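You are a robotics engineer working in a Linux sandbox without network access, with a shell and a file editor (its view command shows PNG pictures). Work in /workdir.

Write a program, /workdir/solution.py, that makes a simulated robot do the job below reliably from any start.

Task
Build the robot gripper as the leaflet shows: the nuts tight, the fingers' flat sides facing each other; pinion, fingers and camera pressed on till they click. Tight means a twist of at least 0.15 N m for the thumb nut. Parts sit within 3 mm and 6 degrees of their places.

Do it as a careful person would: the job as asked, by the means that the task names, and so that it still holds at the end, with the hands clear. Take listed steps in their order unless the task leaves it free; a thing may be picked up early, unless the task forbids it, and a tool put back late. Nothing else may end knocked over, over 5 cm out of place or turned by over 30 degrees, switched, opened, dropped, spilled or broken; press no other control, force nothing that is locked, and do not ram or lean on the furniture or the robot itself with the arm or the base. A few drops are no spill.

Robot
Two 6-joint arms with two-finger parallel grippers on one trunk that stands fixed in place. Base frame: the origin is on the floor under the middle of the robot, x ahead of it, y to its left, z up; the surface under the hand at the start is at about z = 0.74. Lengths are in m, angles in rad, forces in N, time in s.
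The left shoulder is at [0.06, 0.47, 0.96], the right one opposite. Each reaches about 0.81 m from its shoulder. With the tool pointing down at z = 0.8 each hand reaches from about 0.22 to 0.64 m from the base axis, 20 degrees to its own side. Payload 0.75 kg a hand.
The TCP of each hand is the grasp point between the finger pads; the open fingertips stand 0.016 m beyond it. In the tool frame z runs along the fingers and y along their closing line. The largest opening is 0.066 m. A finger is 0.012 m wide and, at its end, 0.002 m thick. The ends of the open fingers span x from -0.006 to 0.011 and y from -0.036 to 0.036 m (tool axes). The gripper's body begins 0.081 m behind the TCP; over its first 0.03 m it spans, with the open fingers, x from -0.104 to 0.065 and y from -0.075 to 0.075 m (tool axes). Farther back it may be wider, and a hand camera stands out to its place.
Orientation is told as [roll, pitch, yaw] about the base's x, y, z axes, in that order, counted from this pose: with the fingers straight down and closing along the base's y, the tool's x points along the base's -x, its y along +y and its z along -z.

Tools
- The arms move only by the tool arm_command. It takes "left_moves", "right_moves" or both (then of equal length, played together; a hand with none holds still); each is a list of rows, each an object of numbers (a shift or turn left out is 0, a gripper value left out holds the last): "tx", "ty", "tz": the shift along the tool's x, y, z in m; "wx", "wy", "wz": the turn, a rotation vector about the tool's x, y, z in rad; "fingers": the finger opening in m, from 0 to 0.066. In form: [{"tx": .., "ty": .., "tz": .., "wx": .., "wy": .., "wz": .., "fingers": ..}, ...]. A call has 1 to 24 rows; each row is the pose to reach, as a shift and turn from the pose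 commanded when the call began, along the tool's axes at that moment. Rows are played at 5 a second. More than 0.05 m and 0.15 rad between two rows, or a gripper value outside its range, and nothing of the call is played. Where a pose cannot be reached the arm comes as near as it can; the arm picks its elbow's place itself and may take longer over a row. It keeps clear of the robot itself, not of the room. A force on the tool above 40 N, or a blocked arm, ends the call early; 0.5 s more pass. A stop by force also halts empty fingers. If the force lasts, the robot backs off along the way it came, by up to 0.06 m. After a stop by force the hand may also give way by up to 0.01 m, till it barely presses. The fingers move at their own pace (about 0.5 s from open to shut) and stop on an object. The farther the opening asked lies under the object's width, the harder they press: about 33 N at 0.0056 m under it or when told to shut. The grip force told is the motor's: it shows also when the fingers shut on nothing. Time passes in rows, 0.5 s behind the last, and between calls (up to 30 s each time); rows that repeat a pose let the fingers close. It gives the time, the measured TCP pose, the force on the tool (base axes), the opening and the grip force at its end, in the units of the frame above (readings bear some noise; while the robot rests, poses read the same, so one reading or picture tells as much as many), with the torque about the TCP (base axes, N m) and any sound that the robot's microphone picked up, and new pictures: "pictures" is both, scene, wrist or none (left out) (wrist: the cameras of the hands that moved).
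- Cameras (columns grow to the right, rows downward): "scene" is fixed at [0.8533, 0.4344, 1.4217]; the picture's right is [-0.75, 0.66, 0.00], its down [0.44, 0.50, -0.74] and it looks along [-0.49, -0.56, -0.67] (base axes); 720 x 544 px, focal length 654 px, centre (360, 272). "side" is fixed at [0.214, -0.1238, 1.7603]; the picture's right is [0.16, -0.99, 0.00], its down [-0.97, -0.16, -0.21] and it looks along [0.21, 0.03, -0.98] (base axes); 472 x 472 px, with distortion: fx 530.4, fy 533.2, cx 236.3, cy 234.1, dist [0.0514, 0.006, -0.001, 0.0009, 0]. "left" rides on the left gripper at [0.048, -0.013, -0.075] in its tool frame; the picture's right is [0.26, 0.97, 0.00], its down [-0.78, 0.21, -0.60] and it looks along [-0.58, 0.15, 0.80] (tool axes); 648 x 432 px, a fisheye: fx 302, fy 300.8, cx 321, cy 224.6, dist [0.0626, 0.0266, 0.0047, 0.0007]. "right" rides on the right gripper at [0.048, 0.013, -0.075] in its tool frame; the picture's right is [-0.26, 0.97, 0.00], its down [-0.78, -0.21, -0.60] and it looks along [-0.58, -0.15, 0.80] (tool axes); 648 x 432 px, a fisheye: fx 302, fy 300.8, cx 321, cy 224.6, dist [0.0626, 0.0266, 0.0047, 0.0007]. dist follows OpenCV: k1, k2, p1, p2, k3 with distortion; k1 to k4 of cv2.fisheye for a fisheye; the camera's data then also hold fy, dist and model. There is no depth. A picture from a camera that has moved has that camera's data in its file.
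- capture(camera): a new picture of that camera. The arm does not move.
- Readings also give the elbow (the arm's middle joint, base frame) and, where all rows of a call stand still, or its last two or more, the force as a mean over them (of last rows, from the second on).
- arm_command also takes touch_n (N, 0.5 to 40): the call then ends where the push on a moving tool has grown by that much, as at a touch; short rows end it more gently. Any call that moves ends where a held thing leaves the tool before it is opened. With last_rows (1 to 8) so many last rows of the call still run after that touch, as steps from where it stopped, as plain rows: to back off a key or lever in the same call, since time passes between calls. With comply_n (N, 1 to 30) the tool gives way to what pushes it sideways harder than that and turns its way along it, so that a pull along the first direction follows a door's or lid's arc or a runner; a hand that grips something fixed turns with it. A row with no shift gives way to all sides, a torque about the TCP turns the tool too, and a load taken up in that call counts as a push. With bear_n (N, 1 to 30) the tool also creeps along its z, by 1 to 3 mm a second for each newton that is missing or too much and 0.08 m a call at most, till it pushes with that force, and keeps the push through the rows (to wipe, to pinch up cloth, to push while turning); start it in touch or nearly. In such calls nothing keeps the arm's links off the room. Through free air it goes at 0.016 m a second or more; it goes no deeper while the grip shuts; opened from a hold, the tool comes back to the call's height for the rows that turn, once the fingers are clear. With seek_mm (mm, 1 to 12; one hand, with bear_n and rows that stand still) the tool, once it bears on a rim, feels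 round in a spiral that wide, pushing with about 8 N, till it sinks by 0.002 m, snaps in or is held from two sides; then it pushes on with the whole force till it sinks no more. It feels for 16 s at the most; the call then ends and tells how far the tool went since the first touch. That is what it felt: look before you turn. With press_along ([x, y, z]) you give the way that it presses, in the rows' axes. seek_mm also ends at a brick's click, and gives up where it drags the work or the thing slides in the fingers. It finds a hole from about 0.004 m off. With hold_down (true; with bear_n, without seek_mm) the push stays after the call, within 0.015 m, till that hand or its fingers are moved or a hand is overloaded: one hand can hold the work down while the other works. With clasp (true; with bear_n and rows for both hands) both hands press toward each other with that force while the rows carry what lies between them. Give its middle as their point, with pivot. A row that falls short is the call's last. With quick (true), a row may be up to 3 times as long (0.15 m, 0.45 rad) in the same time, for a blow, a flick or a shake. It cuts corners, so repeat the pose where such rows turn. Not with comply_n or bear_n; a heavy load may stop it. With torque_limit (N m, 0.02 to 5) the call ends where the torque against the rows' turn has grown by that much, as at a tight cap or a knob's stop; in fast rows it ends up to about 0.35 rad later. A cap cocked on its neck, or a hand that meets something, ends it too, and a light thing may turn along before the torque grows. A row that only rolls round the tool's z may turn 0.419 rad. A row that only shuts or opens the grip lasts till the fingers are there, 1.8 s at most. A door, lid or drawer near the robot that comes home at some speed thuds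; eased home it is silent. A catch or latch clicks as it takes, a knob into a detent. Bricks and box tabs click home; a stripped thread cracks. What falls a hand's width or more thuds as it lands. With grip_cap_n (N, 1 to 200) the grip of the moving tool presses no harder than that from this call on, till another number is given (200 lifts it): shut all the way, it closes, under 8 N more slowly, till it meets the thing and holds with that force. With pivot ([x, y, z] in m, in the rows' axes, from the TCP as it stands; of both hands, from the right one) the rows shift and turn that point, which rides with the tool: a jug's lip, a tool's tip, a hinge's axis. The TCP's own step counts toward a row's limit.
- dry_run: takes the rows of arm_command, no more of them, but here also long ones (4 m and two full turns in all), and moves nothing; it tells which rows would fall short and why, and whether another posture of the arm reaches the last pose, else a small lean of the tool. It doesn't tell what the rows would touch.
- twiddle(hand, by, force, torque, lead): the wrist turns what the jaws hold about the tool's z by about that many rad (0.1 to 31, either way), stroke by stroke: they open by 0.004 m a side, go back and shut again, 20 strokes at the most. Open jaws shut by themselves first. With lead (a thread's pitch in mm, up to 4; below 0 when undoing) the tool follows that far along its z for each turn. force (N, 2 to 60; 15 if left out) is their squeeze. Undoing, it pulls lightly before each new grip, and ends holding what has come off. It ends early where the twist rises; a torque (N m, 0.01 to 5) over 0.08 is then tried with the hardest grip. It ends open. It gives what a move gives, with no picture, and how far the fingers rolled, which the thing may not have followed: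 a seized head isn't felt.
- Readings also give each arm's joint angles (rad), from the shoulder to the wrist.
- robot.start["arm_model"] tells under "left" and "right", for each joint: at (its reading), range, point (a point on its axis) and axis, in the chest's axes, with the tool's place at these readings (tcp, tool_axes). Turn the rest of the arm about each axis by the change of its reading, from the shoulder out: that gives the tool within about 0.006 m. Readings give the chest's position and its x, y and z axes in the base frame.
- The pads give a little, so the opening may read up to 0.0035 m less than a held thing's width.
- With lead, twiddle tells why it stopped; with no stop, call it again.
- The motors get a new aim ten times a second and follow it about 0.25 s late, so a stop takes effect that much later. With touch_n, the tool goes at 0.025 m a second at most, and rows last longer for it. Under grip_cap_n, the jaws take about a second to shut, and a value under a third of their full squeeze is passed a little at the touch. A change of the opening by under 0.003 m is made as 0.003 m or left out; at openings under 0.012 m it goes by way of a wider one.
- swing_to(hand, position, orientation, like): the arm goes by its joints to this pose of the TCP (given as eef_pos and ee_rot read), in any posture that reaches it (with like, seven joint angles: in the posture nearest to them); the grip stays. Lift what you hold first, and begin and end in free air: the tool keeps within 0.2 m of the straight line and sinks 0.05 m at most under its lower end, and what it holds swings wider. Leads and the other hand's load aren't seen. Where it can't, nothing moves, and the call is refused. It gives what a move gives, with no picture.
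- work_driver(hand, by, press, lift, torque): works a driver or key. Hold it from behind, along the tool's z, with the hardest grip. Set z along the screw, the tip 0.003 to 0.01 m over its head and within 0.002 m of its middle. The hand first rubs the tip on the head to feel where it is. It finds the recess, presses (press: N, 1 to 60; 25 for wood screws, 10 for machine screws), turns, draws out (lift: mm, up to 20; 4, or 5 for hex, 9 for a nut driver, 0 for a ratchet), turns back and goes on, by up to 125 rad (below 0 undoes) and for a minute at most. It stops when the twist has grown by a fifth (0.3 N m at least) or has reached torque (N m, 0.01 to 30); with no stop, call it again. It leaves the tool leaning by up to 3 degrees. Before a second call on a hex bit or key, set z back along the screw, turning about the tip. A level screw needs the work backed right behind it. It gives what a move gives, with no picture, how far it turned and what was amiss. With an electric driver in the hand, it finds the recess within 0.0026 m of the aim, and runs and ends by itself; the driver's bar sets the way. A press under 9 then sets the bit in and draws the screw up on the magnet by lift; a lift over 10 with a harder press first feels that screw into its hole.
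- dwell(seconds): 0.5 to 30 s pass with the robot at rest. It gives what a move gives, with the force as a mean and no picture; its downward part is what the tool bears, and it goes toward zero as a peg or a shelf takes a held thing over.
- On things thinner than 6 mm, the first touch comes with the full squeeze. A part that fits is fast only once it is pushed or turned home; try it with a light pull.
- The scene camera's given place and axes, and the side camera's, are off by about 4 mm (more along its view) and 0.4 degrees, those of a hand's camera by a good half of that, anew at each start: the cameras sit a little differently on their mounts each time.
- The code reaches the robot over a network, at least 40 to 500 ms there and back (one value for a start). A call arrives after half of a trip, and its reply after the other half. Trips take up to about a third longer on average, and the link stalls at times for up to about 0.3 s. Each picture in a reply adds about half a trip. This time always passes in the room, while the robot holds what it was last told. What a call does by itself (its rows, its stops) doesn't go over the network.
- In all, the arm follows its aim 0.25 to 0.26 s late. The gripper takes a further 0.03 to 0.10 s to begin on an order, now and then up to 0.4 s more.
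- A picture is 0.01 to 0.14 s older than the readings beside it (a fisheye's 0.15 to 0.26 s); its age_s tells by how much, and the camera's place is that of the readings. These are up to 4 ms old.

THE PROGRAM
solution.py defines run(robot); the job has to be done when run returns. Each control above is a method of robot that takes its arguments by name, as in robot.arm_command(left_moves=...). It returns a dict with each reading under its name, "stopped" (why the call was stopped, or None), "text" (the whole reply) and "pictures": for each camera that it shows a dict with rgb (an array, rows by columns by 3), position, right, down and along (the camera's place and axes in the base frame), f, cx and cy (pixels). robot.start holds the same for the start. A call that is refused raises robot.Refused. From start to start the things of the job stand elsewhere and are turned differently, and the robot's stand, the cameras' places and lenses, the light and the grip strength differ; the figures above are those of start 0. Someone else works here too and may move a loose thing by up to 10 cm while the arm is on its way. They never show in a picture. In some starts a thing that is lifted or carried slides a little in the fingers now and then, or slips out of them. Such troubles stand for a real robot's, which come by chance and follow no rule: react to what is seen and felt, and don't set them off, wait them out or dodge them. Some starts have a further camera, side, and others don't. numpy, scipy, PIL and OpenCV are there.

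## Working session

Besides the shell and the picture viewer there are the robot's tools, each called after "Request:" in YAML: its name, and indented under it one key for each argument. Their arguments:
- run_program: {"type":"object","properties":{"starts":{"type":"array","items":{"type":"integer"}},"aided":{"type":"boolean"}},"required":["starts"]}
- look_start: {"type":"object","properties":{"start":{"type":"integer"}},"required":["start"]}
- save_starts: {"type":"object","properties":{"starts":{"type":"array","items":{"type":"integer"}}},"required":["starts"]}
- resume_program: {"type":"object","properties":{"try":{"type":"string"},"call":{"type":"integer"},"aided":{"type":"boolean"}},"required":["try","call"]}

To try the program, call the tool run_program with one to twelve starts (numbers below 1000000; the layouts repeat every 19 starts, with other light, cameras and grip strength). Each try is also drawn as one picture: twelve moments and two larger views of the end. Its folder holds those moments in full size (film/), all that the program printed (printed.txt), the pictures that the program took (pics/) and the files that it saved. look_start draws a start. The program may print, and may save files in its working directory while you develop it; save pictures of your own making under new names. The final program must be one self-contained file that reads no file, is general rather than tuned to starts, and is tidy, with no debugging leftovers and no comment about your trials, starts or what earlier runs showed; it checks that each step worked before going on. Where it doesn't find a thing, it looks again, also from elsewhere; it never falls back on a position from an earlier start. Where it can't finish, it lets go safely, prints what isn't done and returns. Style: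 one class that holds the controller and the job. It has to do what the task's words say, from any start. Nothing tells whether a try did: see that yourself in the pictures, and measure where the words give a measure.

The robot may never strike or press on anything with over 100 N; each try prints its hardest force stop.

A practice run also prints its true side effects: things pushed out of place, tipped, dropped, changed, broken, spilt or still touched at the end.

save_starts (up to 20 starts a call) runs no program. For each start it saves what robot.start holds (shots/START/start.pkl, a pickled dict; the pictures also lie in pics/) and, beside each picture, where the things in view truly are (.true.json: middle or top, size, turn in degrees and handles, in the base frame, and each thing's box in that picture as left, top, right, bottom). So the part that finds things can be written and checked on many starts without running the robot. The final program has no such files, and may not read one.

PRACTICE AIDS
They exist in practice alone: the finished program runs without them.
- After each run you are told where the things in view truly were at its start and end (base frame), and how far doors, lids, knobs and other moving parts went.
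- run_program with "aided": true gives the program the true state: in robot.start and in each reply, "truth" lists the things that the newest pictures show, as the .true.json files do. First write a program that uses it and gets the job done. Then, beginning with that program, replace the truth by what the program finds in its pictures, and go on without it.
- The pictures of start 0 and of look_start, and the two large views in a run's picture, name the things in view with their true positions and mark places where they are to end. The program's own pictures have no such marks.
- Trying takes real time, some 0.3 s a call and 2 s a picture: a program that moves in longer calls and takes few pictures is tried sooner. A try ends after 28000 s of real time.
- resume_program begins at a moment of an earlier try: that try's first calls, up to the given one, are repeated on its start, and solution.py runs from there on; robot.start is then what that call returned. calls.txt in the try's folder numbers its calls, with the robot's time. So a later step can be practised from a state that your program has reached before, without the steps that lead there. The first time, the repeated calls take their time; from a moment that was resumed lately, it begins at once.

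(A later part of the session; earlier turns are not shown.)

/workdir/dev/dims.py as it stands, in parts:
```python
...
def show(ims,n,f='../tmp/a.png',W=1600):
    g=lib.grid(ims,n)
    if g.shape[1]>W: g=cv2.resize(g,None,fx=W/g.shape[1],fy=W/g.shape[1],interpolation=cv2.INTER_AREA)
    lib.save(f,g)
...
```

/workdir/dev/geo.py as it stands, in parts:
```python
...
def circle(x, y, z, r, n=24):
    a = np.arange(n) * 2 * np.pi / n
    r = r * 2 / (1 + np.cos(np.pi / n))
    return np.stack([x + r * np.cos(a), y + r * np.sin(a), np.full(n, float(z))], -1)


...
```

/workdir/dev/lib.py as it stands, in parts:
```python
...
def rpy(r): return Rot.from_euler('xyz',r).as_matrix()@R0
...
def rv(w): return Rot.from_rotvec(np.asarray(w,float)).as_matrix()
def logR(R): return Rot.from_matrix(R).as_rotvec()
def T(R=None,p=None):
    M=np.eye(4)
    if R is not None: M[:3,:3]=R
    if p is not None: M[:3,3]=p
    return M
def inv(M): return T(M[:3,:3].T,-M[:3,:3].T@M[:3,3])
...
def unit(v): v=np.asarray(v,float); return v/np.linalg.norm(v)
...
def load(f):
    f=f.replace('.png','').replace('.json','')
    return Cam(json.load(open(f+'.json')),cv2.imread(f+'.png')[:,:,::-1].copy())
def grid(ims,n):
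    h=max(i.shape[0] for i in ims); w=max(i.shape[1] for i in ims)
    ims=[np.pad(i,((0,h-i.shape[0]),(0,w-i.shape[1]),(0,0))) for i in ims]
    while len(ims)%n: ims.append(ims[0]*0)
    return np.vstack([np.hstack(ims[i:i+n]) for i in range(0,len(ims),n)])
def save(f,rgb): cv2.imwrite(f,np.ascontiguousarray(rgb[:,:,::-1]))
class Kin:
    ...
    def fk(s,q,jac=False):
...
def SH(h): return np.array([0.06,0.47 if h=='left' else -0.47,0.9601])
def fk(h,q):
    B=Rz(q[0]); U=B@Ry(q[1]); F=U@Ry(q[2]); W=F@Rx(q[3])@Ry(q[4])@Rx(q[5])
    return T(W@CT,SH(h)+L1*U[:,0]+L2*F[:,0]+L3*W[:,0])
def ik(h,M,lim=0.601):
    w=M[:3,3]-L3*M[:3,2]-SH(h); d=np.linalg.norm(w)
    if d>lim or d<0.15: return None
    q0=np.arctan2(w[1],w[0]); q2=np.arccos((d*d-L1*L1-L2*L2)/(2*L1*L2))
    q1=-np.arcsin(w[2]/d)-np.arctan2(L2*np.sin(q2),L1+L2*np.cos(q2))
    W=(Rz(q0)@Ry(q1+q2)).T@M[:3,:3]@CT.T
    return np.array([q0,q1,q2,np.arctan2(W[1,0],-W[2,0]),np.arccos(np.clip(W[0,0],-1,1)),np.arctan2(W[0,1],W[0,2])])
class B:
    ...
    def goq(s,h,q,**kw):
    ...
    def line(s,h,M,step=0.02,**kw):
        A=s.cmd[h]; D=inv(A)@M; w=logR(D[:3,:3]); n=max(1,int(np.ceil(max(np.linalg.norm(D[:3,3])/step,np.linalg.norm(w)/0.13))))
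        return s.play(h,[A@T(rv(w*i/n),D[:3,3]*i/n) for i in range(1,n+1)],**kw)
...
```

Request:
run_program:
  starts: [0,1,2]

```text
start 0: the program ran to its end; ended at 255 s after 216 calls; force stops 0; side effects: none; picture: runs/010_start0/film.png
truly, at the start (base frame, m): servo middle [0.559, -0.009, 0.776], turned 127.0 degrees; rack track middle [0.348, 0.115, 0.758], turned -90.0 degrees; rack middle [0.328, -0.158, 0.763], turned 104.0 degrees; keeper strip middle [0.506, 0.115, 0.764], turned -90.0 degrees; fingertip pad middle [0.375, -0.343, 0.761], turned -147.0 degrees; rack middle [0.359, -0.423, 0.763], turned -11.0 degrees; keeper strip middle [0.552, 0.115, 0.764], turned -90.0 degrees; fingertip pad middle [0.294, -0.239, 0.761], turned -22.0 degrees; pinion middle [0.386, 0.238, 0.758], turned 90.0 degrees; finger middle [0.433, -0.255, 0.782], turned -90.0 degrees; finger middle [0.433, -0.31, 0.782], turned -90.0 degrees; thumb nut middle [0.538, -0.343, 0.758], turned -116.0 degrees; thumb nut middle [0.54, -0.073, 0.758], turned -53.0 degrees; thumb nut middle [0.478, -0.407, 0.758], turned 142.0 degrees; thumb nut middle [0.526, -0.242, 0.758], turned -81.0 degrees; wrist camera middle [0.476, 0.259, 0.771], turned 28.0 degrees
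truly, at the end (base frame, m): servo middle [0.559, -0.009, 0.776], turned 127.0 degrees; rack track middle [0.348, 0.115, 0.758], turned -90.0 degrees; rack middle [0.328, -0.158, 0.763], turned 104.0 degrees; keeper strip middle [0.506, 0.115, 0.764], turned -90.0 degrees; fingertip pad middle [0.375, -0.343, 0.761], turned -147.0 degrees; rack middle [0.359, -0.423, 0.763], turned -11.0 degrees; keeper strip middle [0.552, 0.115, 0.764], turned -90.0 degrees; fingertip pad middle [0.294, -0.239, 0.761], turned -22.0 degrees; pinion middle [0.386, 0.238, 0.758], turned 90.0 degrees; finger middle [0.433, -0.255, 0.782], turned -90.0 degrees; finger middle [0.433, -0.31, 0.782], turned -90.0 degrees; thumb nut middle [0.538, -0.343, 0.758], turned -116.0 degrees; thumb nut middle [0.54, -0.073, 0.758], turned -53.0 degrees; thumb nut middle [0.478, -0.407, 0.758], turned 142.0 degrees; thumb nut middle [0.526, -0.242, 0.758], turned -81.0 degrees; wrist camera middle [0.476, 0.259, 0.771], turned 28.0 degrees

start 1: the program ran to its end; ended at 267 s after 216 calls; force stops 0; side effects: none; picture: runs/010_start1/film.png
truly, at the start (base frame, m): servo middle [0.569, 0.023, 0.776], turned -12.0 degrees; rack track middle [0.39, 0.254, 0.758], turned 120.0 degrees; rack middle [0.366, -0.229, 0.763], turned -174.0 degrees; keeper strip middle [0.506, 0.215, 0.764], turned -90.0 degrees; fingertip pad middle [0.484, -0.101, 0.761], turned -32.0 degrees; rack middle [0.313, -0.333, 0.763], turned 71.0 degrees; keeper strip middle [0.552, 0.215, 0.764], turned -90.0 degrees; fingertip pad middle [0.385, -0.29, 0.761], turned 174.0 degrees; pinion middle [0.362, 0.382, 0.748], turned -176.0 degrees; finger middle [0.433, -0.155, 0.782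], turned -90.0 degrees; finger middle [0.433, -0.21, 0.782], turned -90.0 degrees; thumb nut middle [0.468, -0.373, 0.748], turned 99.0 degrees; thumb nut middle [0.576, -0.174, 0.758], turned -94.0 degrees; thumb nut middle [0.557, -0.075, 0.758], turned -79.0 degrees; thumb nut middle [0.507, -0.344, 0.758], turned 103.0 degrees; wrist camera middle [0.416, 0.124, 0.771], turned -71.0 degrees
truly, at the end (base frame, m): servo middle [0.569, 0.023, 0.776], turned -12.0 degrees; rack track middle [0.39, 0.254, 0.758], turned 120.0 degrees; rack middle [0.366, -0.229, 0.763], turned -174.0 degrees; keeper strip middle [0.506, 0.215, 0.764], turned -90.0 degrees; fingertip pad middle [0.484, -0.101, 0.761], turned -32.0 degrees; rack middle [0.313, -0.333, 0.763], turned 71.0 degrees; keeper strip middle [0.552, 0.215, 0.764], turned -90.0 degrees; fingertip pad middle [0.385, -0.29, 0.761], turned 174.0 degrees; pinion middle [0.362, 0.382, 0.748], turned -176.0 degrees; finger middle [0.433, -0.155, 0.782], turned -90.0 degrees; finger middle [0.433, -0.21, 0.782], turned -90.0 degrees; thumb nut middle [0.468, -0.373, 0.748], turned 99.0 degrees; thumb nut middle [0.576, -0.174, 0.758], turned -94.0 degrees; thumb nut middle [0.557, -0.075, 0.758], turned -79.0 degrees; thumb nut middle [0.507, -0.344, 0.758], turned 103.0 degrees; wrist camera middle [0.416, 0.124, 0.771], turned -71.0 degrees

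start 2: the program ran to its end; ended at 285 s after 216 calls; force stops 0; side effects: none; picture: runs/010_start2/film.png
truly, at the start (base frame, m): servo middle [0.552, -0.09, 0.776], turned -47.0 degrees; rack track middle [0.325, -0.013, 0.758], turned 81.0 degrees; rack middle [0.355, -0.255, 0.763], turned 104.0 degrees; keeper strip middle [0.506, 0.115, 0.764], turned -90.0 degrees; fingertip pad middle [0.309, -0.353, 0.761], turned -86.0 degrees; rack middle [0.585, -0.407, 0.763], turned -22.0 degrees; keeper strip middle [0.552, 0.115, 0.764], turned -90.0 degrees; fingertip pad middle [0.594, -0.362, 0.749], turned 86.0 degrees; pinion middle [0.377, 0.191, 0.758], turned 111.0 degrees; finger middle [0.433, -0.255, 0.782], turned -90.0 degrees; finger middle [0.433, -0.31, 0.782], turned -90.0 degrees; thumb nut middle [0.497, -0.229, 0.758], turned -56.0 degrees; thumb nut middle [0.45, -0.418, 0.758], turned 49.0 degrees; thumb nut middle [0.488, -0.346, 0.758], turned 152.0 degrees; thumb nut middle [0.354, -0.444, 0.758], turned -118.0 degrees; wrist camera middle [0.491, 0.229, 0.771], turned -134.0 degrees
truly, at the end (base frame, m): servo middle [0.552, -0.09, 0.776], turned -47.0 degrees; rack track middle [0.325, -0.013, 0.758], turned 81.0 degrees; rack middle [0.355, -0.255, 0.763], turned 104.0 degrees; keeper strip middle [0.506, 0.115, 0.764], turned -90.0 degrees; fingertip pad middle [0.309, -0.353, 0.761], turned -86.0 degrees; rack middle [0.585, -0.407, 0.763], turned -22.0 degrees; keeper strip middle [0.552, 0.115, 0.764], turned -90.0 degrees; fingertip pad middle [0.594, -0.362, 0.749], turned 86.0 degrees; pinion middle [0.377, 0.191, 0.758], turned 111.0 degrees; finger middle [0.433, -0.255, 0.782],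 turned -90.0 degrees; finger middle [0.433, -0.31, 0.782], turned -90.0 degrees; thumb nut middle [0.497, -0.229, 0.758], turned -56.0 degrees; thumb nut middle [0.45, -0.418, 0.758], turned 49.0 degrees; thumb nut middle [0.488, -0.346, 0.758], turned 152.0 degrees; thumb nut middle [0.354, -0.444, 0.758], turned -118.0 degrees; wrist camera middle [0.491, 0.229, 0.771], turned -134.0 degrees
```

```bash
cd /workdir/dev; cat > id1.py <<'E'
from lib import *
np.set_printoptions(precision=2,suppress=True,linewidth=200)
def jac(h,q):
    M=fk(h,q); return np.array([np.r_[(fk(h,q+1e-6*e)[:3,3]-M[:3,3]),logR(fk(h,q+1e-6*e)[:3,:3]@M[:3,:3].T)]*1e6 for e in np.eye(6)]).T
try:
    import matplotlib; matplotlib.use('Agg'); import matplotlib.pyplot as plt
except Exception as e: plt=None; print(e)
def data(s,h):
    log=pickle.load(open(f'../runs/010_start{s}/log.pkl','rb'))
    qc=np.array([l[2][h] for l in log]); qm=np.array([ik(h,T(rpy(l[3][h+'_ee_rot']),l[3][h+'_eef_pos']),0.6059) for l in log])
    tau=np.array([jac(h,q).T@np.r_[l[3][h+'_ft_force'],l[3][h+'_wrist_torque']] for q,l in zip(qm,log)])
    return np.array([l[0] for l in log]),qc,qm,tau
if __name__=='__main__':
  for s in range(3):
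    for h in('left','right'):
        k,qc,qm,tau=data(s,h); u=qc-qm
        K=[];C=[];sd=[]
        for j in range(6):
            A=np.c_[u[:,j],np.eye(4)[k]]; x=np.linalg.lstsq(A,tau[:,j],rcond=None)[0]; K.append(x[0]); C.append(-x[1:]/x[0]); sd.append((A@x-tau[:,j]).std())
        print(s,h,'K',np.array(K),'sd',np.array(sd)); 
        if s==0: print(' centre',(np.array(C).T*1e3).round(1).tolist())
        dq=np.diff(qm,axis=0,prepend=qm[:1]); 
        for kk in range(4 if s==0 else 1):
            m=k==kk; print('   hi',np.array([np.median(u[m&(dq[:,j]>0.003),j]) for j in range(6)])*1e3,'lo',np.array([np.median(u[m&(dq[:,j]<-0.003),j]) for j in range(6)])*1e3)
E
python3 id1.py
```

```text
No module named 'matplotlib'
0 left K [ -27.4   -60.82 -186.76   -8.31  -16.46   -2.1 ] sd [0.25 0.77 1.02 0.11 0.91 0.04]
 centre [[1.1, -2.3, 1.6, 1.4, -8.7, 1.4], [0.9, 5.2, -2.0, 3.1, -1.9, -7.3], [1.8, -0.9, 3.7, 1.4, -3.4, -7.8], [0.2, -0.3, -0.2, 9.4, -0.4, -7.3]]
   hi [ 2.09  6.48  8.84  0.89 -1.63  1.9 ] lo [ -1.77 -21.16  -3.54   0.88  -2.02   1.15]
   hi [ 2.09  7.55  3.53  5.31  1.73 -0.56] lo [-2.84 -9.23 -9.3   4.71 -0.02 -4.85]
   hi [ 1.41  6.26  5.67  0.51 -6.24  2.89] lo [ -1.64 -24.48  -3.85   4.55  -3.27   3.78]
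   hi [ 4.43  5.24  2.8  11.92 -0.8  -1.94] lo [ -1.49 -19.84  -7.37  10.95   1.33  -5.94]
0 right K [ -23.63  -63.2  -179.11   -4.53   -8.35   -1.93] sd [0.24 0.74 1.03 0.09 0.89 0.04]
 centre [[-3.2, 2.8, -1.0, -10.1, -3.7, 1.4], [0.9, 2.6, -3.2, -8.4, -21.2, 7.9], [-2.0, -1.6, 2.0, -9.0, -19.4, -2.3], [0.1, -0.6, -3.4, -17.4, -15.0, 0.1]]
   hi [ 0.73  9.18  2.73 -1.91 -0.92  3.25] lo [ -2.14 -18.43  -7.79  -3.5    0.16   0.63]
   hi [ 1.14 12.98  2.89 -5.35  1.21  8.96] lo [-1.33 -8.6  -8.81 -8.79  3.3   6.3 ]
   hi [ 0.76  6.63  5.1  -5.41 -4.57  2.73] lo [ -2.97 -23.46  -4.18  -4.98  -3.98   4.45]
   hi [  0.94   8.68   2.12 -14.92  -0.53  10.22] lo [ -2.81 -18.82  -8.77 -14.39  -0.71   7.25]
1 left K [ -15.42  -53.27 -182.96  -12.17  -29.77   -1.8 ] sd [0.27 0.63 1.04 0.09 0.89 0.04]
   hi [ 0.08  7.86  3.84  8.33 -2.09 -3.36] lo [ -2.5  -21.06  -6.18   6.53  -2.52  -4.03]
1 right K [ -25.39  -59.36 -202.28   -1.26  -16.94   -1.99] sd [0.25 0.73 1.12 0.09 0.94 0.04]
   hi [ 1.03  6.89  5.63 -5.03 -3.57  3.31] lo [ -1.75 -19.07  -4.23  -6.54  -5.7    1.02]
2 left K [ -23.23  -55.35 -109.45  -10.34  -49.47    0.18] sd [0.26 0.66 1.22 0.09 0.83 0.05]
   hi [ 0.13  9.28 -0.56 11.    1.03  1.55] lo [ -1.76 -16.19  -3.16   5.7    1.05  -5.01]
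2 right K [ -21.57  -56.36 -198.84   -9.39   -1.7    -2.21] sd [0.26 0.73 1.09 0.09 0.92 0.04]
   hi [ 0.92  4.13  7.35 -1.1  -1.38  0.85] lo [ -1.21 -20.84  -6.27  -5.25  -3.08  -2.83]
```

```bash
cd /workdir/dev; cat > plot.py <<'E'
import numpy as np,cv2
COL=[(200,0,0),(0,140,0),(0,0,220),(180,120,0),(150,0,150),(0,150,150)]
def plot(series,title='',W=520,H=300,line=True):
    im=np.full((H,W,3),255,np.uint8); X=np.concatenate([s[0] for s in series]); Y=np.concatenate([s[1] for s in series])
    x0,x1,y0,y1=np.nanmin(X),np.nanmax(X)+1e-9,np.nanmin(Y),np.nanmax(Y)+1e-9
    f=lambda x,y:(int(45+(x-x0)/(x1-x0)*(W-55)),int(H-20-(y-y0)/(y1-y0)*(H-40)))
    def ticks(a,b):
        s=10**np.floor(np.log10((b-a)/4)); s*=[m for m in(1,2,5,10) if (b-a)/(s*m)<9][0]; return np.arange(np.ceil(a/s)*s,b,s)
    for y in ticks(y0,y1): cv2.line(im,f(x0,y),f(x1,y),(225,225,225)); cv2.putText(im,f'{y:.4g}',(0,f(x0,y)[1]+4),0,0.35,(0,0,0))
    for x in ticks(x0,x1): cv2.line(im,f(x,y0),f(x,y1),(225,225,225)); cv2.putText(im,f'{x:.4g}',(f(x,y0)[0]-8,H-5),0,0.35,(0,0,0))
    for s,c in zip(series,COL*5):
        P=[f(x,y) for x,y in zip(*s)]
        for p in P: cv2.circle(im,p,2,c,-1)
        if line: cv2.polylines(im,[np.array(P)],False,c,1,cv2.LINE_AA)
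    cv2.putText(im,title,(50,13),0,0.45,(0,0,0)); return im
E
python3 -c "
from id1 import *
from plot import plot
k,qc,qm,tau=data(0,'right'); m=k==0; n=np.arange(m.sum())
ims=[plot([(n,(qc[m,j]-qc[m,j][0])*1e3),(n,(qm[m,j]-qc[m,j][0])*1e3)],f'j{j} cmd red, meas green') for j in range(6)]
ims+=[plot([((qc-qm)[k==kk,j]*1e3,tau[k==kk,j]) for kk in range(4)],f'j{j} tau vs u',line=False) for j in range(6)]
save('../tmp/a.png',grid(ims,3))"
```

```text
No module named 'matplotlib'
```

View /workdir/tmp/a.png

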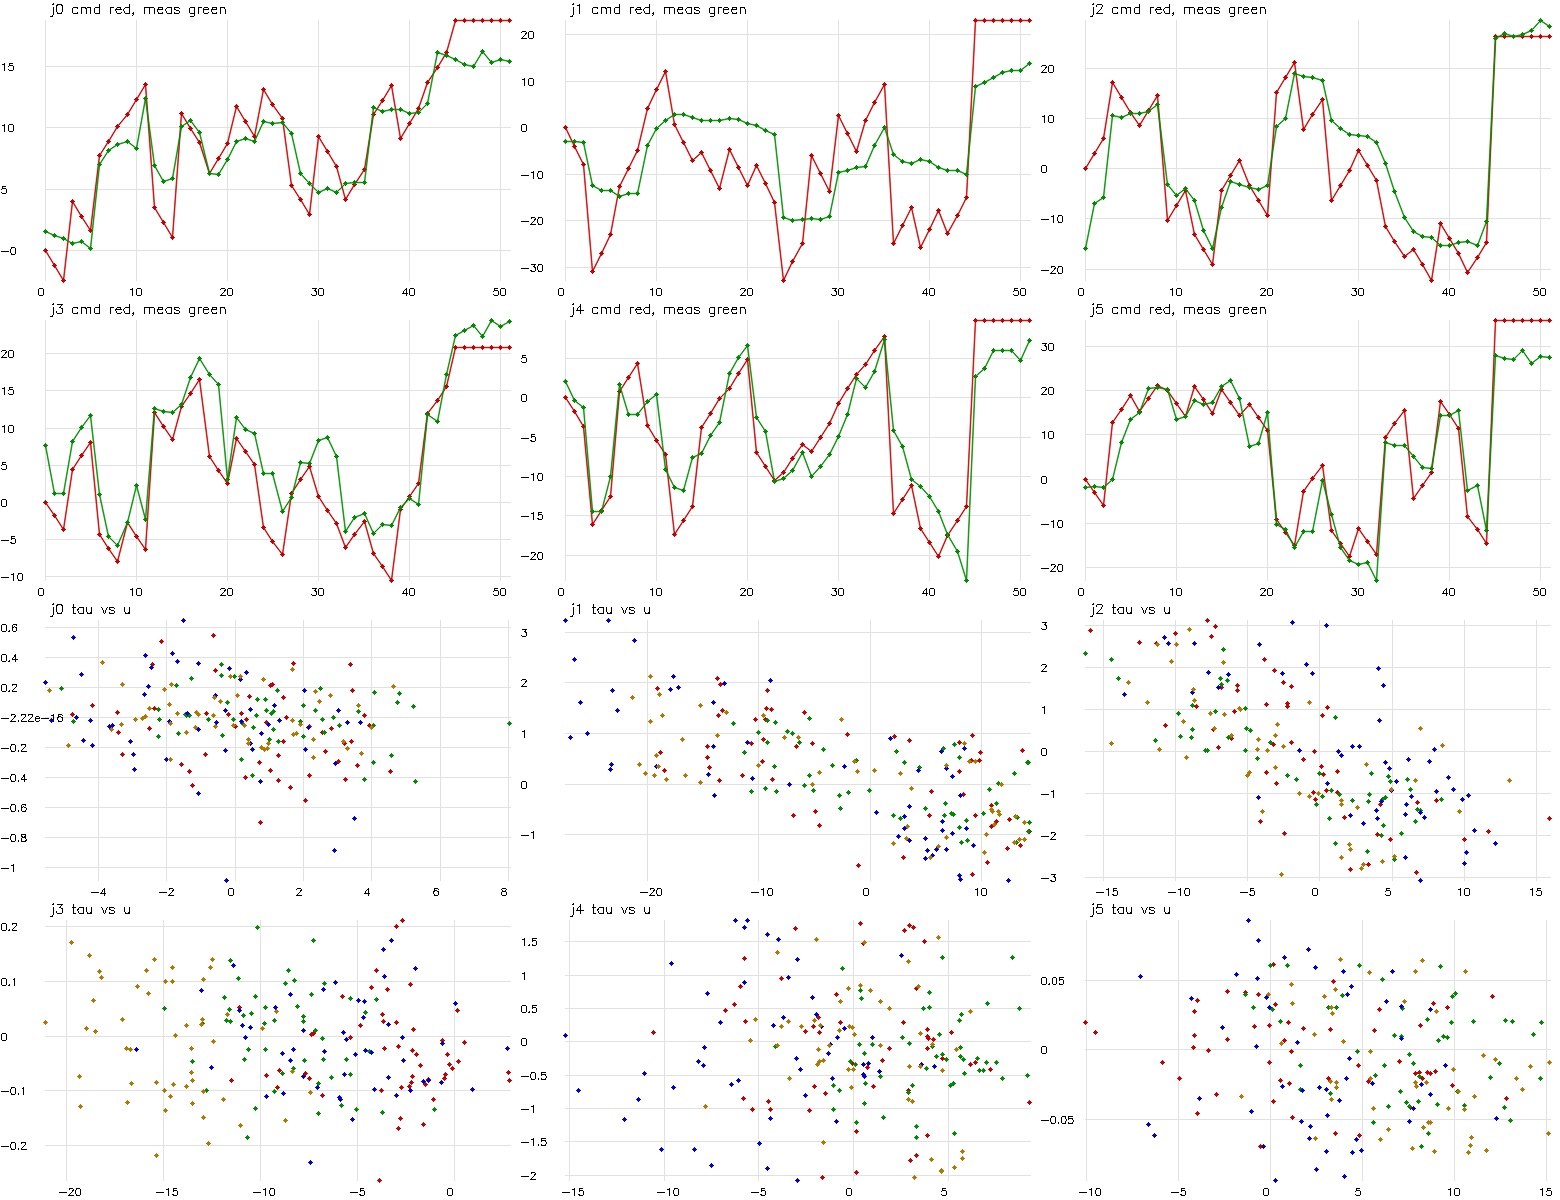

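```bash
cd /workdir; cat > solution.py <<'E'
import sys; sys.path.insert(0,'/workdir/dev')
from lib import *
def run(robot):
    a=B(robot); rng=np.random.default_rng(1); log=[]
    H=('left','right')
    def both(qs,n=1):
        kw={}
        for h in H:
            M=fk(h,qs[h]); D=inv(a.cmd[h])@M
            kw[h+'_moves']=[dict(zip(('tx','ty','tz','wx','wy','wz'),map(float,np.r_[D[:3,3],logR(D[:3,:3])])))]*n; a.cmd[h]=M
        a.last=robot.arm_command(**kw); assert not a.last['stopped']
        log.append((k,n,dict(qs),{x:y for x,y in a.last.items() if x not in('pictures','truth')}))
    p,t,yw=(0.45,0.17,0.90),0.2,0.3
    q={}
    for h in H:
        sg=1 if h=='left' else -1; P=np.array(p)*[1,sg,1]; o=unit((P-SH(h))*[1,1,0])
        R=rv(np.cross(o,[0,0,1])*t)@rpy([0,0,yw*sg]); q[h]=ik(h,T(R,P)); a.goq(h,q[h])
    st=np.array([.001,.003,.002,.002,.002,.003])
    for k in range(3):
        for i in list(range(0,12))+list(range(12,-12,-1))+list(range(-12,1)):
            both({h:q[h]+np.eye(6)[k+3*(h=='left')]*st*i for h in H},2)
    pickle.dump(log,open('log.pkl','wb')); print(a.last['text'])
E
```

```text
(no output)
```

Request:
run_program:
  starts: [0]

```text
start 0: the program ran to its end; ended at 155 s after 149 calls; force stops 0; side effects: none; picture: runs/011_start0/film.png
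truly, at the start (base frame, m): servo middle [0.559, -0.009, 0.776], turned 127.0 degrees; rack track middle [0.348, 0.115, 0.758], turned -90.0 degrees; rack middle [0.328, -0.158, 0.763], turned 104.0 degrees; keeper strip middle [0.506, 0.115, 0.764], turned -90.0 degrees; fingertip pad middle [0.375, -0.343, 0.761], turned -147.0 degrees; rack middle [0.359, -0.423, 0.763], turned -11.0 degrees; keeper strip middle [0.552, 0.115, 0.764], turned -90.0 degrees; fingertip pad middle [0.294, -0.239, 0.761], turned -22.0 degrees; pinion middle [0.386, 0.238, 0.758], turned 90.0 degrees; finger middle [0.433, -0.255, 0.782], turned -90.0 degrees; finger middle [0.433, -0.31, 0.782], turned -90.0 degrees; thumb nut middle [0.538, -0.343, 0.758], turned -116.0 degrees; thumb nut middle [0.54, -0.073, 0.758], turned -53.0 degrees; thumb nut middle [0.478, -0.407, 0.758], turned 142.0 degrees; thumb nut middle [0.526, -0.242, 0.758], turned -81.0 degrees; wrist camera middle [0.476, 0.259, 0.771], turned 28.0 degrees
truly, at the end (base frame, m): servo middle [0.559, -0.009, 0.776], turned 127.0 degrees; rack track middle [0.348, 0.115, 0.758], turned -90.0 degrees; rack middle [0.328, -0.158, 0.763], turned 104.0 degrees; keeper strip middle [0.506, 0.115, 0.764], turned -90.0 degrees; fingertip pad middle [0.375, -0.343, 0.761], turned -147.0 degrees; rack middle [0.359, -0.423, 0.763], turned -11.0 degrees; keeper strip middle [0.552, 0.115, 0.764], turned -90.0 degrees; fingertip pad middle [0.294, -0.239, 0.761], turned -22.0 degrees; pinion middle [0.386, 0.238, 0.758], turned 90.0 degrees; finger middle [0.433, -0.255, 0.782], turned -90.0 degrees; finger middle [0.433, -0.31, 0.782], turned -90.0 degrees; thumb nut middle [0.538, -0.343, 0.758], turned -116.0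 degrees; thumb nut middle [0.54, -0.073, 0.758], turned -53.0 degrees; thumb nut middle [0.478, -0.407, 0.758], turned 142.0 degrees; thumb nut middle [0.526, -0.242, 0.758], turned -81.0 degrees; wrist camera middle [0.476, 0.259, 0.771], turned 28.0 degrees
time_s: 154.8
left_eef_pos: [0.45, 0.17, 0.8997]
left_ee_rot: [-0.164, -0.11, 0.314]
left_ft_force: [-0.2, 1.2, 0.2]
left_wrist_torque: [-0.06, -0.17, 0.01]
left_opening: 0.066
left_grip_force: 0.2
left_joint angles: [0.654, 0.415, 0.0, 1.548, 0.005, 0.981, 0.956]
left_elbow: [0.1991, 0.3629, 1.2101]
right_eef_pos: [0.4504, -0.1685, 0.9022]
right_ee_rot: [0.168, -0.115, -0.307]
right_ft_force: [2.4, 1.3, 1.9]
right_wrist_torque: [-0.18, 0.11, -0.02]
right_opening: 0.066
right_grip_force: 0.0
right_joint angles: [0.656, 0.414, 0.0, 1.543, 0.003, 0.983, 0.951]
right_elbow: [0.1991, -0.3628, 1.211]
left joints allow a turn about the tool's z of: [4.014, -2.094]
right joints allow a turn about the tool's z of: [2.094, -4.014]
chest position: [-0.0, -0.0001, 0.9601]
chest axes: [[1.0, 0.0, 0.0], [0.0, 1.0, 0.0], [0.0, 0.0, 1.0]]
```

```bash
cd /workdir/dev; python3 -c "
from id1 import *
from plot import plot
log=pickle.load(open('../runs/011_start0/log.pkl','rb')); ims=[]
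for h in('right','left'):
    qc=np.array([l[2][h] for l in log]); qm=np.array([ik(h,T(rpy(l[3][h+'_ee_rot']),l[3][h+'_eef_pos']),0.6059) for l in log]); k=np.array([l[0] for l in log])
    J=np.array([l[3][h+'_joint angles'] for l in log])[:,[0,1,3,4,5,6]]*([1,1,1,1,1,1] if h=='right' else [-1,1,1,-1,1,-1])+[0,-1.3751,-0.1949,0,0,0]
    for kk in range(3):
        m=k==kk; j=kk+3*(h=='left'); n=np.arange(m.sum())
        ims.append(plot([(n,(qc[m,j]-qc[0,j])*1e3),(n,(qm[m,j]-qc[0,j])*1e3),(n,(J[m,j]-qc[0,j])*1e3)],f'j{j} cmd red, meas green, joint blue'))
        ims.append(plot([(n,(J[m,i]-qc[m,i])*1e3) for i in range(6)],f'meas-cmd all joints (r g b ochre violet cyan)'))
        F=np.array([l[3][h+'_ft_force'] for l in log])[m]
        ims.append(plot([(n,F[:,i]) for i in range(3)],'force'))
save('../tmp/a.png',grid(ims,3))"
```

```text
No module named 'matplotlib'
```

View /workdir/tmp/a.png

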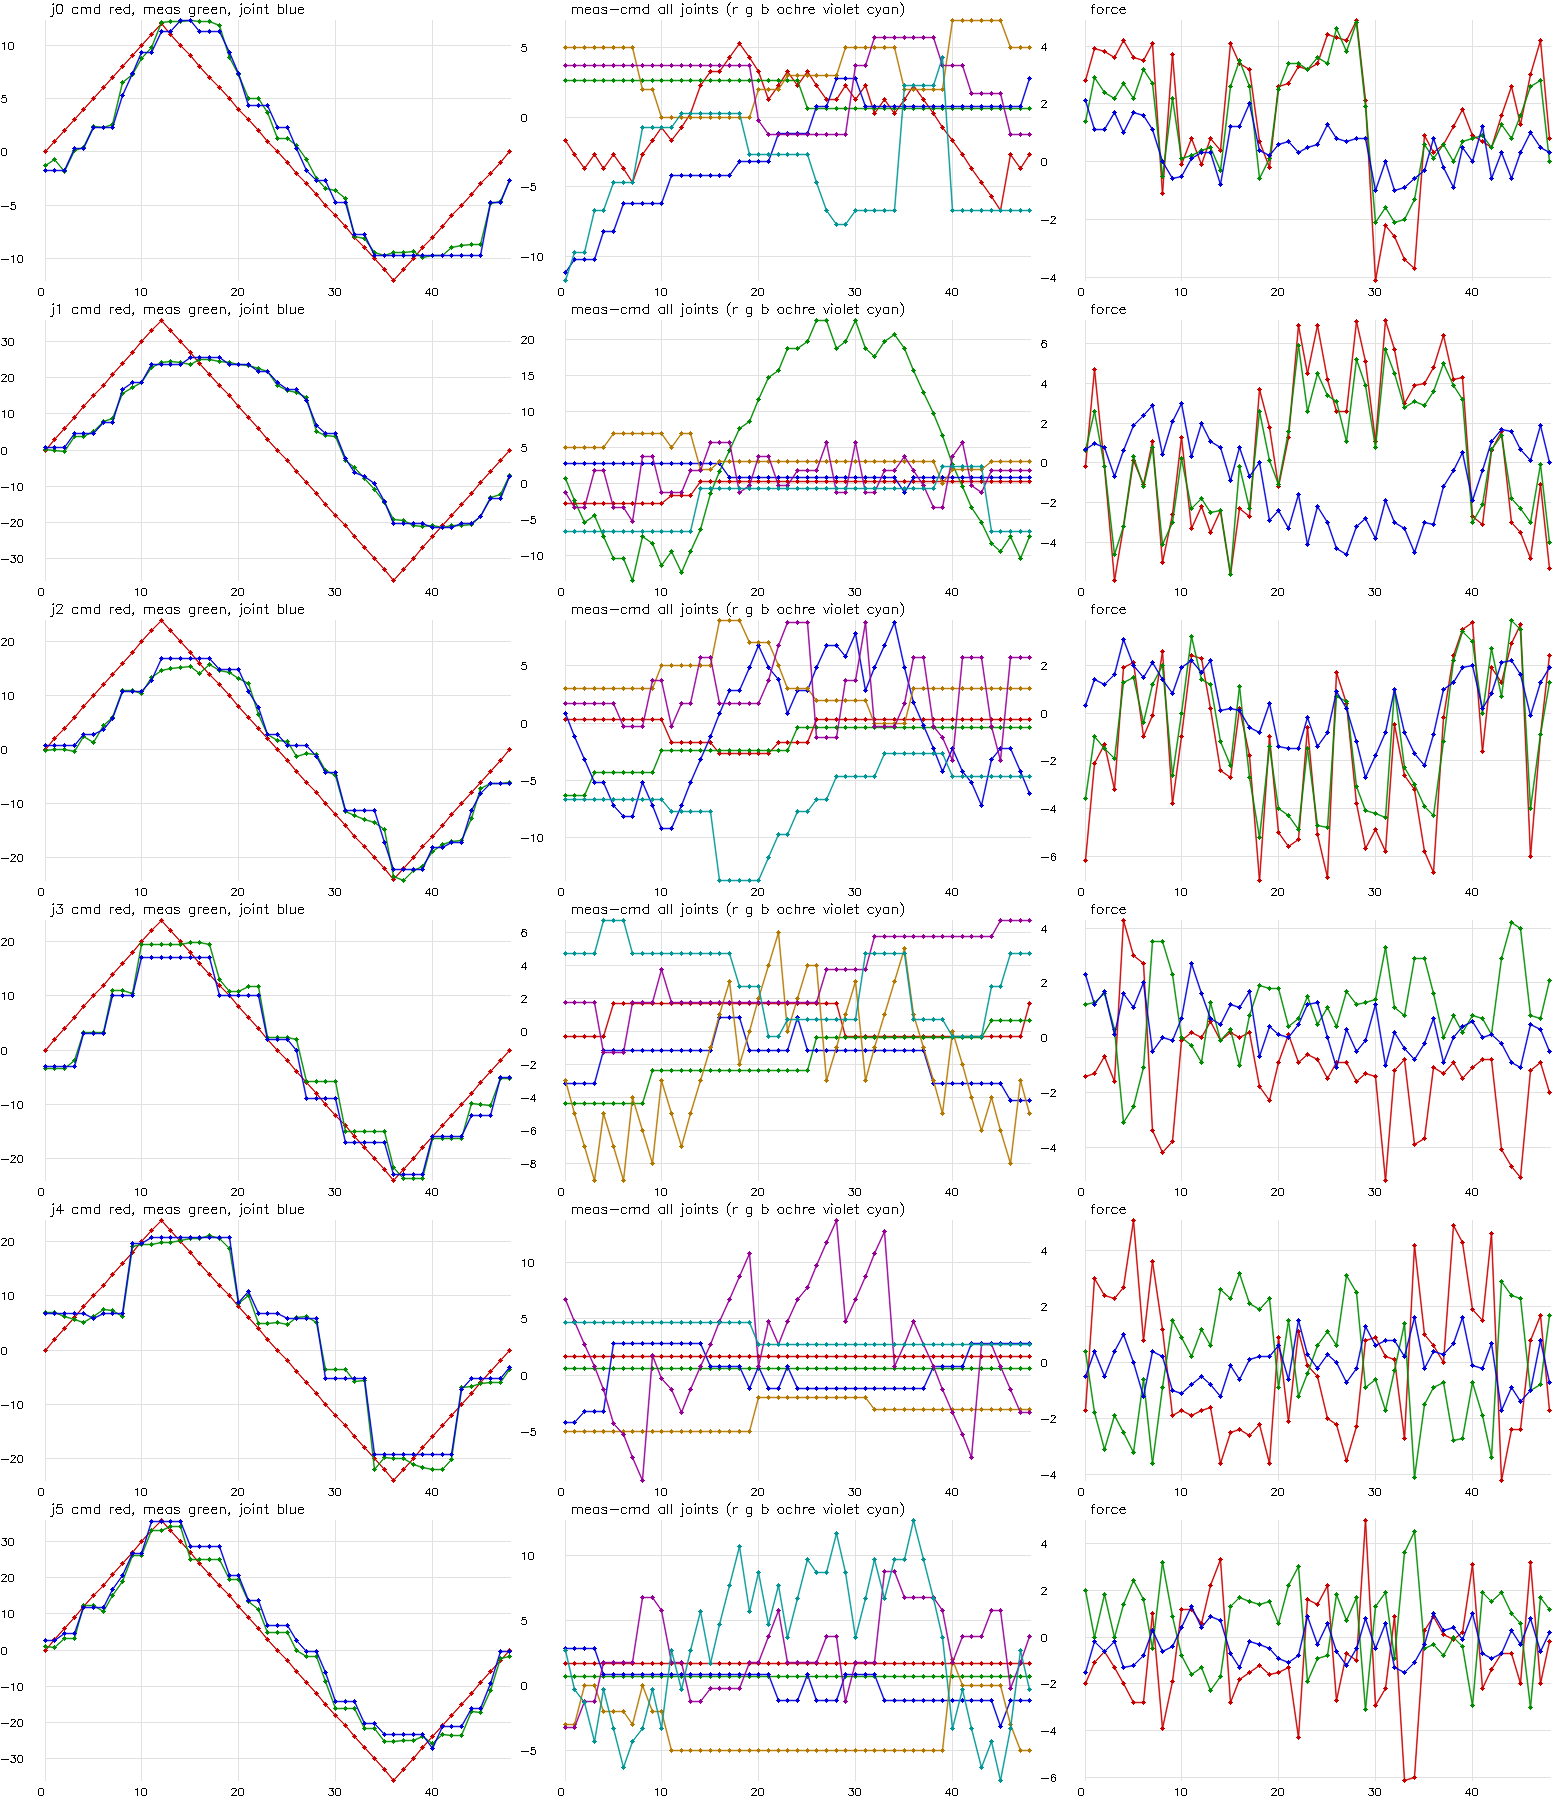

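```bash
cd /workdir
cat > solution.py <<'E'
import sys; sys.path.insert(0,'/workdir/dev')
from lib import *
def run(robot):
    a=B(robot); rng=np.random.default_rng(1); log=[]
    H=('left','right')
    def both(qs):
        kw={}
        for h in H:
            kw[h+'_moves']=[]
            for x in qs[h]:
                M=fk(h,x); D=inv(a.cmd[h])@M
                kw[h+'_moves'].append(dict(zip(('tx','ty','tz','wx','wy','wz'),map(float,np.r_[D[:3,3],logR(D[:3,:3])]))))
            a.cmd[h]=M
        a.last=robot.arm_command(**kw); assert not a.last['stopped']
        log.append((k,0,{h:qs[h][-1] for h in H},{x:y for x,y in a.last.items() if x not in('pictures','truth')}))
    p,t,yw=(0.45,0.17,0.90),0.2,0.3
    q={}
    for h in H:
        sg=1 if h=='left' else -1; P=np.array(p)*[1,sg,1]; o=unit((P-SH(h))*[1,1,0])
        R=rv(np.cross(o,[0,0,1])*t)@rpy([0,0,yw*sg]); q[h]=ik(h,T(R,P)); a.goq(h,q[h])
    amp=np.array([.015,-.045,.025,.03,.035,.045])
    prof=[[1,1,0],[1,1,.67,.33,0],[1,1]+list(np.linspace(1,0,9)[1:]),[1,-.85,.7,-.55,.4,-.25,.1,0],[1,1,-.8,-.8,.6,.6,-.4,-.4,.2,.2,0],[1,1,0,0,0,0,0,0],[2,2,0]]
    for k,pf in enumerate(prof):
        for i in range(14):
            d=rng.uniform(-.003,.003,6)
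            both({h:[q[h]+d+amp*s for s in pf] for h in H})
    k=len(prof)
    for i in range(30): both({h:[q[h]+d] for h in H})
    pickle.dump(log,open('log.pkl','wb'))
E
```

```text
(no output)
```

Request:
run_program:
  starts: [0]

```text
start 0: the program ran to its end; ended at 226 s after 130 calls; force stops 0; side effects: none; picture: runs/012_start0/film.png
truly, at the start (base frame, m): servo middle [0.559, -0.009, 0.776], turned 127.0 degrees; rack track middle [0.348, 0.115, 0.758], turned -90.0 degrees; rack middle [0.328, -0.158, 0.763], turned 104.0 degrees; keeper strip middle [0.506, 0.115, 0.764], turned -90.0 degrees; fingertip pad middle [0.375, -0.343, 0.761], turned -147.0 degrees; rack middle [0.359, -0.423, 0.763], turned -11.0 degrees; keeper strip middle [0.552, 0.115, 0.764], turned -90.0 degrees; fingertip pad middle [0.294, -0.239, 0.761], turned -22.0 degrees; pinion middle [0.386, 0.238, 0.758], turned 90.0 degrees; finger middle [0.433, -0.255, 0.782], turned -90.0 degrees; finger middle [0.433, -0.31, 0.782], turned -90.0 degrees; thumb nut middle [0.538, -0.343, 0.758], turned -116.0 degrees; thumb nut middle [0.54, -0.073, 0.758], turned -53.0 degrees; thumb nut middle [0.478, -0.407, 0.758], turned 142.0 degrees; thumb nut middle [0.526, -0.242, 0.758], turned -81.0 degrees; wrist camera middle [0.476, 0.259, 0.771], turned 28.0 degrees
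truly, at the end (base frame, m): servo middle [0.559, -0.009, 0.776], turned 127.0 degrees; rack track middle [0.348, 0.115, 0.758], turned -90.0 degrees; rack middle [0.328, -0.158, 0.763], turned 104.0 degrees; keeper strip middle [0.506, 0.115, 0.764], turned -90.0 degrees; fingertip pad middle [0.375, -0.343, 0.761], turned -147.0 degrees; rack middle [0.359, -0.423, 0.763], turned -11.0 degrees; keeper strip middle [0.552, 0.115, 0.764], turned -90.0 degrees; fingertip pad middle [0.294, -0.239, 0.761], turned -22.0 degrees; pinion middle [0.386, 0.238, 0.758], turned 90.0 degrees; finger middle [0.433, -0.255, 0.782], turned -90.0 degrees; finger middle [0.433, -0.31, 0.782], turned -90.0 degrees; thumb nut middle [0.538, -0.343, 0.758], turned -116.0 degrees; thumb nut middle [0.54, -0.073, 0.758], turned -53.0 degrees; thumb nut middle [0.478, -0.407, 0.758], turned 142.0 degrees; thumb nut middle [0.526, -0.242, 0.758], turned -81.0 degrees; wrist camera middle [0.476, 0.259, 0.771], turned 28.0 degrees
```

```bash
cd /workdir/dev; python3 -c "
from id1 import *
log=pickle.load(open('../runs/012_start0/log.pkl','rb')); ims=[]
for h in('right','left'):
    qc=np.array([l[2][h] for l in log]); qm=np.array([ik(h,T(rpy(l[3][h+'_ee_rot']),l[3][h+'_eef_pos']),0.6059) for l in log]); k=np.array([l[0] for l in log])
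    o=unit((fk(h,qc[0])[:3,3]-SH(h))*[1,1,0]); A=np.array([o,np.cross([0,0,1],o),[0,0,1]])
    E=np.array([A@(fk(h,a)-fk(h,b))[:3,3] for a,b in zip(qm,qc)])*1e3
    for kk in range(8):
        m=k==kk; e=(qm-qc)[m]*1e3; print(h,kk,'mean',e.mean(0).round(1),'sd',e.std(0).round(1),'rad,tan,z',E[m].mean(0),E[m].std(0))
    print(e[::2].round(0).T.astype(int))
"
```

```text
No module named 'matplotlib'
right 0 mean [ 0.9 -7.8  4.9  7.7  7.4  1.8] sd [1.2 2.6 4.  0.8 4.2 2.5] rad,tan,z [-2.51  1.7   1.99] [0.6  0.56 0.6 ]
right 1 mean [ 1.8 -9.7  9.1  6.6  3.8  1.2] sd [1.9 2.3 3.3 3.8 2.7 3.2] rad,tan,z [-3.    1.95  1.72] [0.54 0.54 0.51]
right 2 mean [ 2.2 -8.7  7.9  3.9  1.9  2.2] sd [1.4 1.7 2.2 2.2 2.2 3.3] rad,tan,z [-2.31  1.73  1.71] [0.54 0.56 0.49]
right 3 mean [ 0.8  3.8  2.   3.3  0.6 -2.3] sd [1.3 2.1 3.8 2.1 3.3 3.3] rad,tan,z [-0.98  0.96 -2.51] [0.72 0.71 1.21]
right 4 mean [3.  7.2 1.5 2.4 1.7 4.6] sd [1.7 3.4 4.1 1.6 2.6 3.3] rad,tan,z [-1.27  1.88 -4.07] [0.98 0.68 0.73]
right 5 mean [ 1.6 -8.4  9.7  6.4  1.1  0.4] sd [1.6 1.7 3.  2.6 2.8 3.6] rad,tan,z [-2.73  1.84  1.  ] [0.53 0.69 0.74]
right 6 mean [ -0.  -11.4  11.3   7.9   3.5   3.8] sd [3.1 3.5 5.3 3.7 3.9 4.9] rad,tan,z [-3.52  1.32  1.89] [1.11 1.16 0.98]
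right 7 mean [-1.8 -4.4 -0.8  2.2  2.5  1.9] sd [0.5 1.7 1.9 0.7 1.  0.8] rad,tan,z [ 0.05 -0.5   2.34] [0.64 0.16 0.24]
[[-3 -2 -2 -3 -3 -2 -2 -2 -1 -1 -1 -1 -1 -1 -1]
 [-7 -7 -6 -6 -6 -6 -5 -4 -4 -3 -3 -3 -2 -2 -2]
 [ 3  2  1  1  0  0 -1 -1 -1 -2 -3 -3 -3 -3 -3]
 [ 4  2  2  4  4  2  2  2  2  2  2  2  2  2  2]
 [ 4  4  5  3  3  2  2  2  2  2  2  2  2  2  2]
 [ 1  3  3  2  2  3  3  1  1  1  1  1  1  1  1]]
left 0 mean [ 2.5 -7.6  7.1  2.8  7.5  3.3] sd [1.9 2.1 4.  2.  4.7 2.7] rad,tan,z [-3.2   1.68  1.22] [0.55 0.72 0.86]
left 1 mean [ 2.9 -7.4  6.9  2.9  6.   2.9] sd [1.1 1.8 2.4 1.9 2.4 2.3] rad,tan,z [-2.89  1.89  1.21] [0.31 0.47 0.38]
left 2 mean [ 2.8 -7.4  5.4  3.8  6.5  2.6] sd [1.4 2.1 3.3 1.8 5.2 1.7] rad,tan,z [-2.5   2.02  1.66] [0.48 0.49 0.55]
left 3 mean [-0.2  5.1  0.4 -0.7  1.6  0.1] sd [1.7 2.2 3.4 2.1 3.1 2.3] rad,tan,z [-0.76 -0.2  -2.68] [0.82 0.96 0.63]
left 4 mean [-1.3  8.1  0.2  2.1  2.7 -0.2] sd [1.3 2.4 3.1 1.4 2.9 2.3] rad,tan,z [-1.09 -0.28 -4.13] [0.73 0.67 0.84]
left 5 mean [ 1.9 -7.4  5.6  3.   7.   2.3] sd [2.4 2.5 6.4 2.6 6.  4.2] rad,tan,z [-2.67  1.42  1.6 ] [0.8  0.92 1.18]
left 6 mean [-1.5 -7.7  8.3  4.9  7.2  0.2] sd [3.3 3.2 4.8 2.8 3.4 4.9] rad,tan,z [-3.53  0.08  0.89] [1.   1.26 0.9 ]
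left 7 mean [ 1.4 -4.4  2.3 -0.8  5.   2.5] sd [0.3 1.8 2.9 0.7 0.5 0.7] rad,tan,z [-1.42  0.56  1.26] [0.77 0.06 0.15]
[[ 1  1  1  1  1  1  2  2  1  2  2  2  2  2  2]
 [-8 -7 -6 -6 -5 -6 -5 -4 -4 -4 -3 -3 -3 -2 -2]
 [ 9  7  6  4  3  4  2  1  1  1  0  0 -1  0  0]
 [ 0  0  0  0  0 -1 -1 -1 -1 -1 -1 -1 -1 -1 -1]
 [ 4  5  5  5  6  4  5  5  5  5  5  5  5  5  5]
 [ 2  2  1  1  1  3  3  3  3  3  3  3  3  3  3]]
```

```bash
cd /workdir/dev
python3 -c "
from dims import *
ims=[]
for s in range(19):
    d=pickle.load(open(f'../shots/{s}/start.pkl','rb')); ims.append(cv2.resize(d['pictures']['right']['rgb'][::-1,::-1],None,fx=.6,fy=.6,interpolation=cv2.INTER_AREA))
show(ims,4)"
```

```text
(no output)
```

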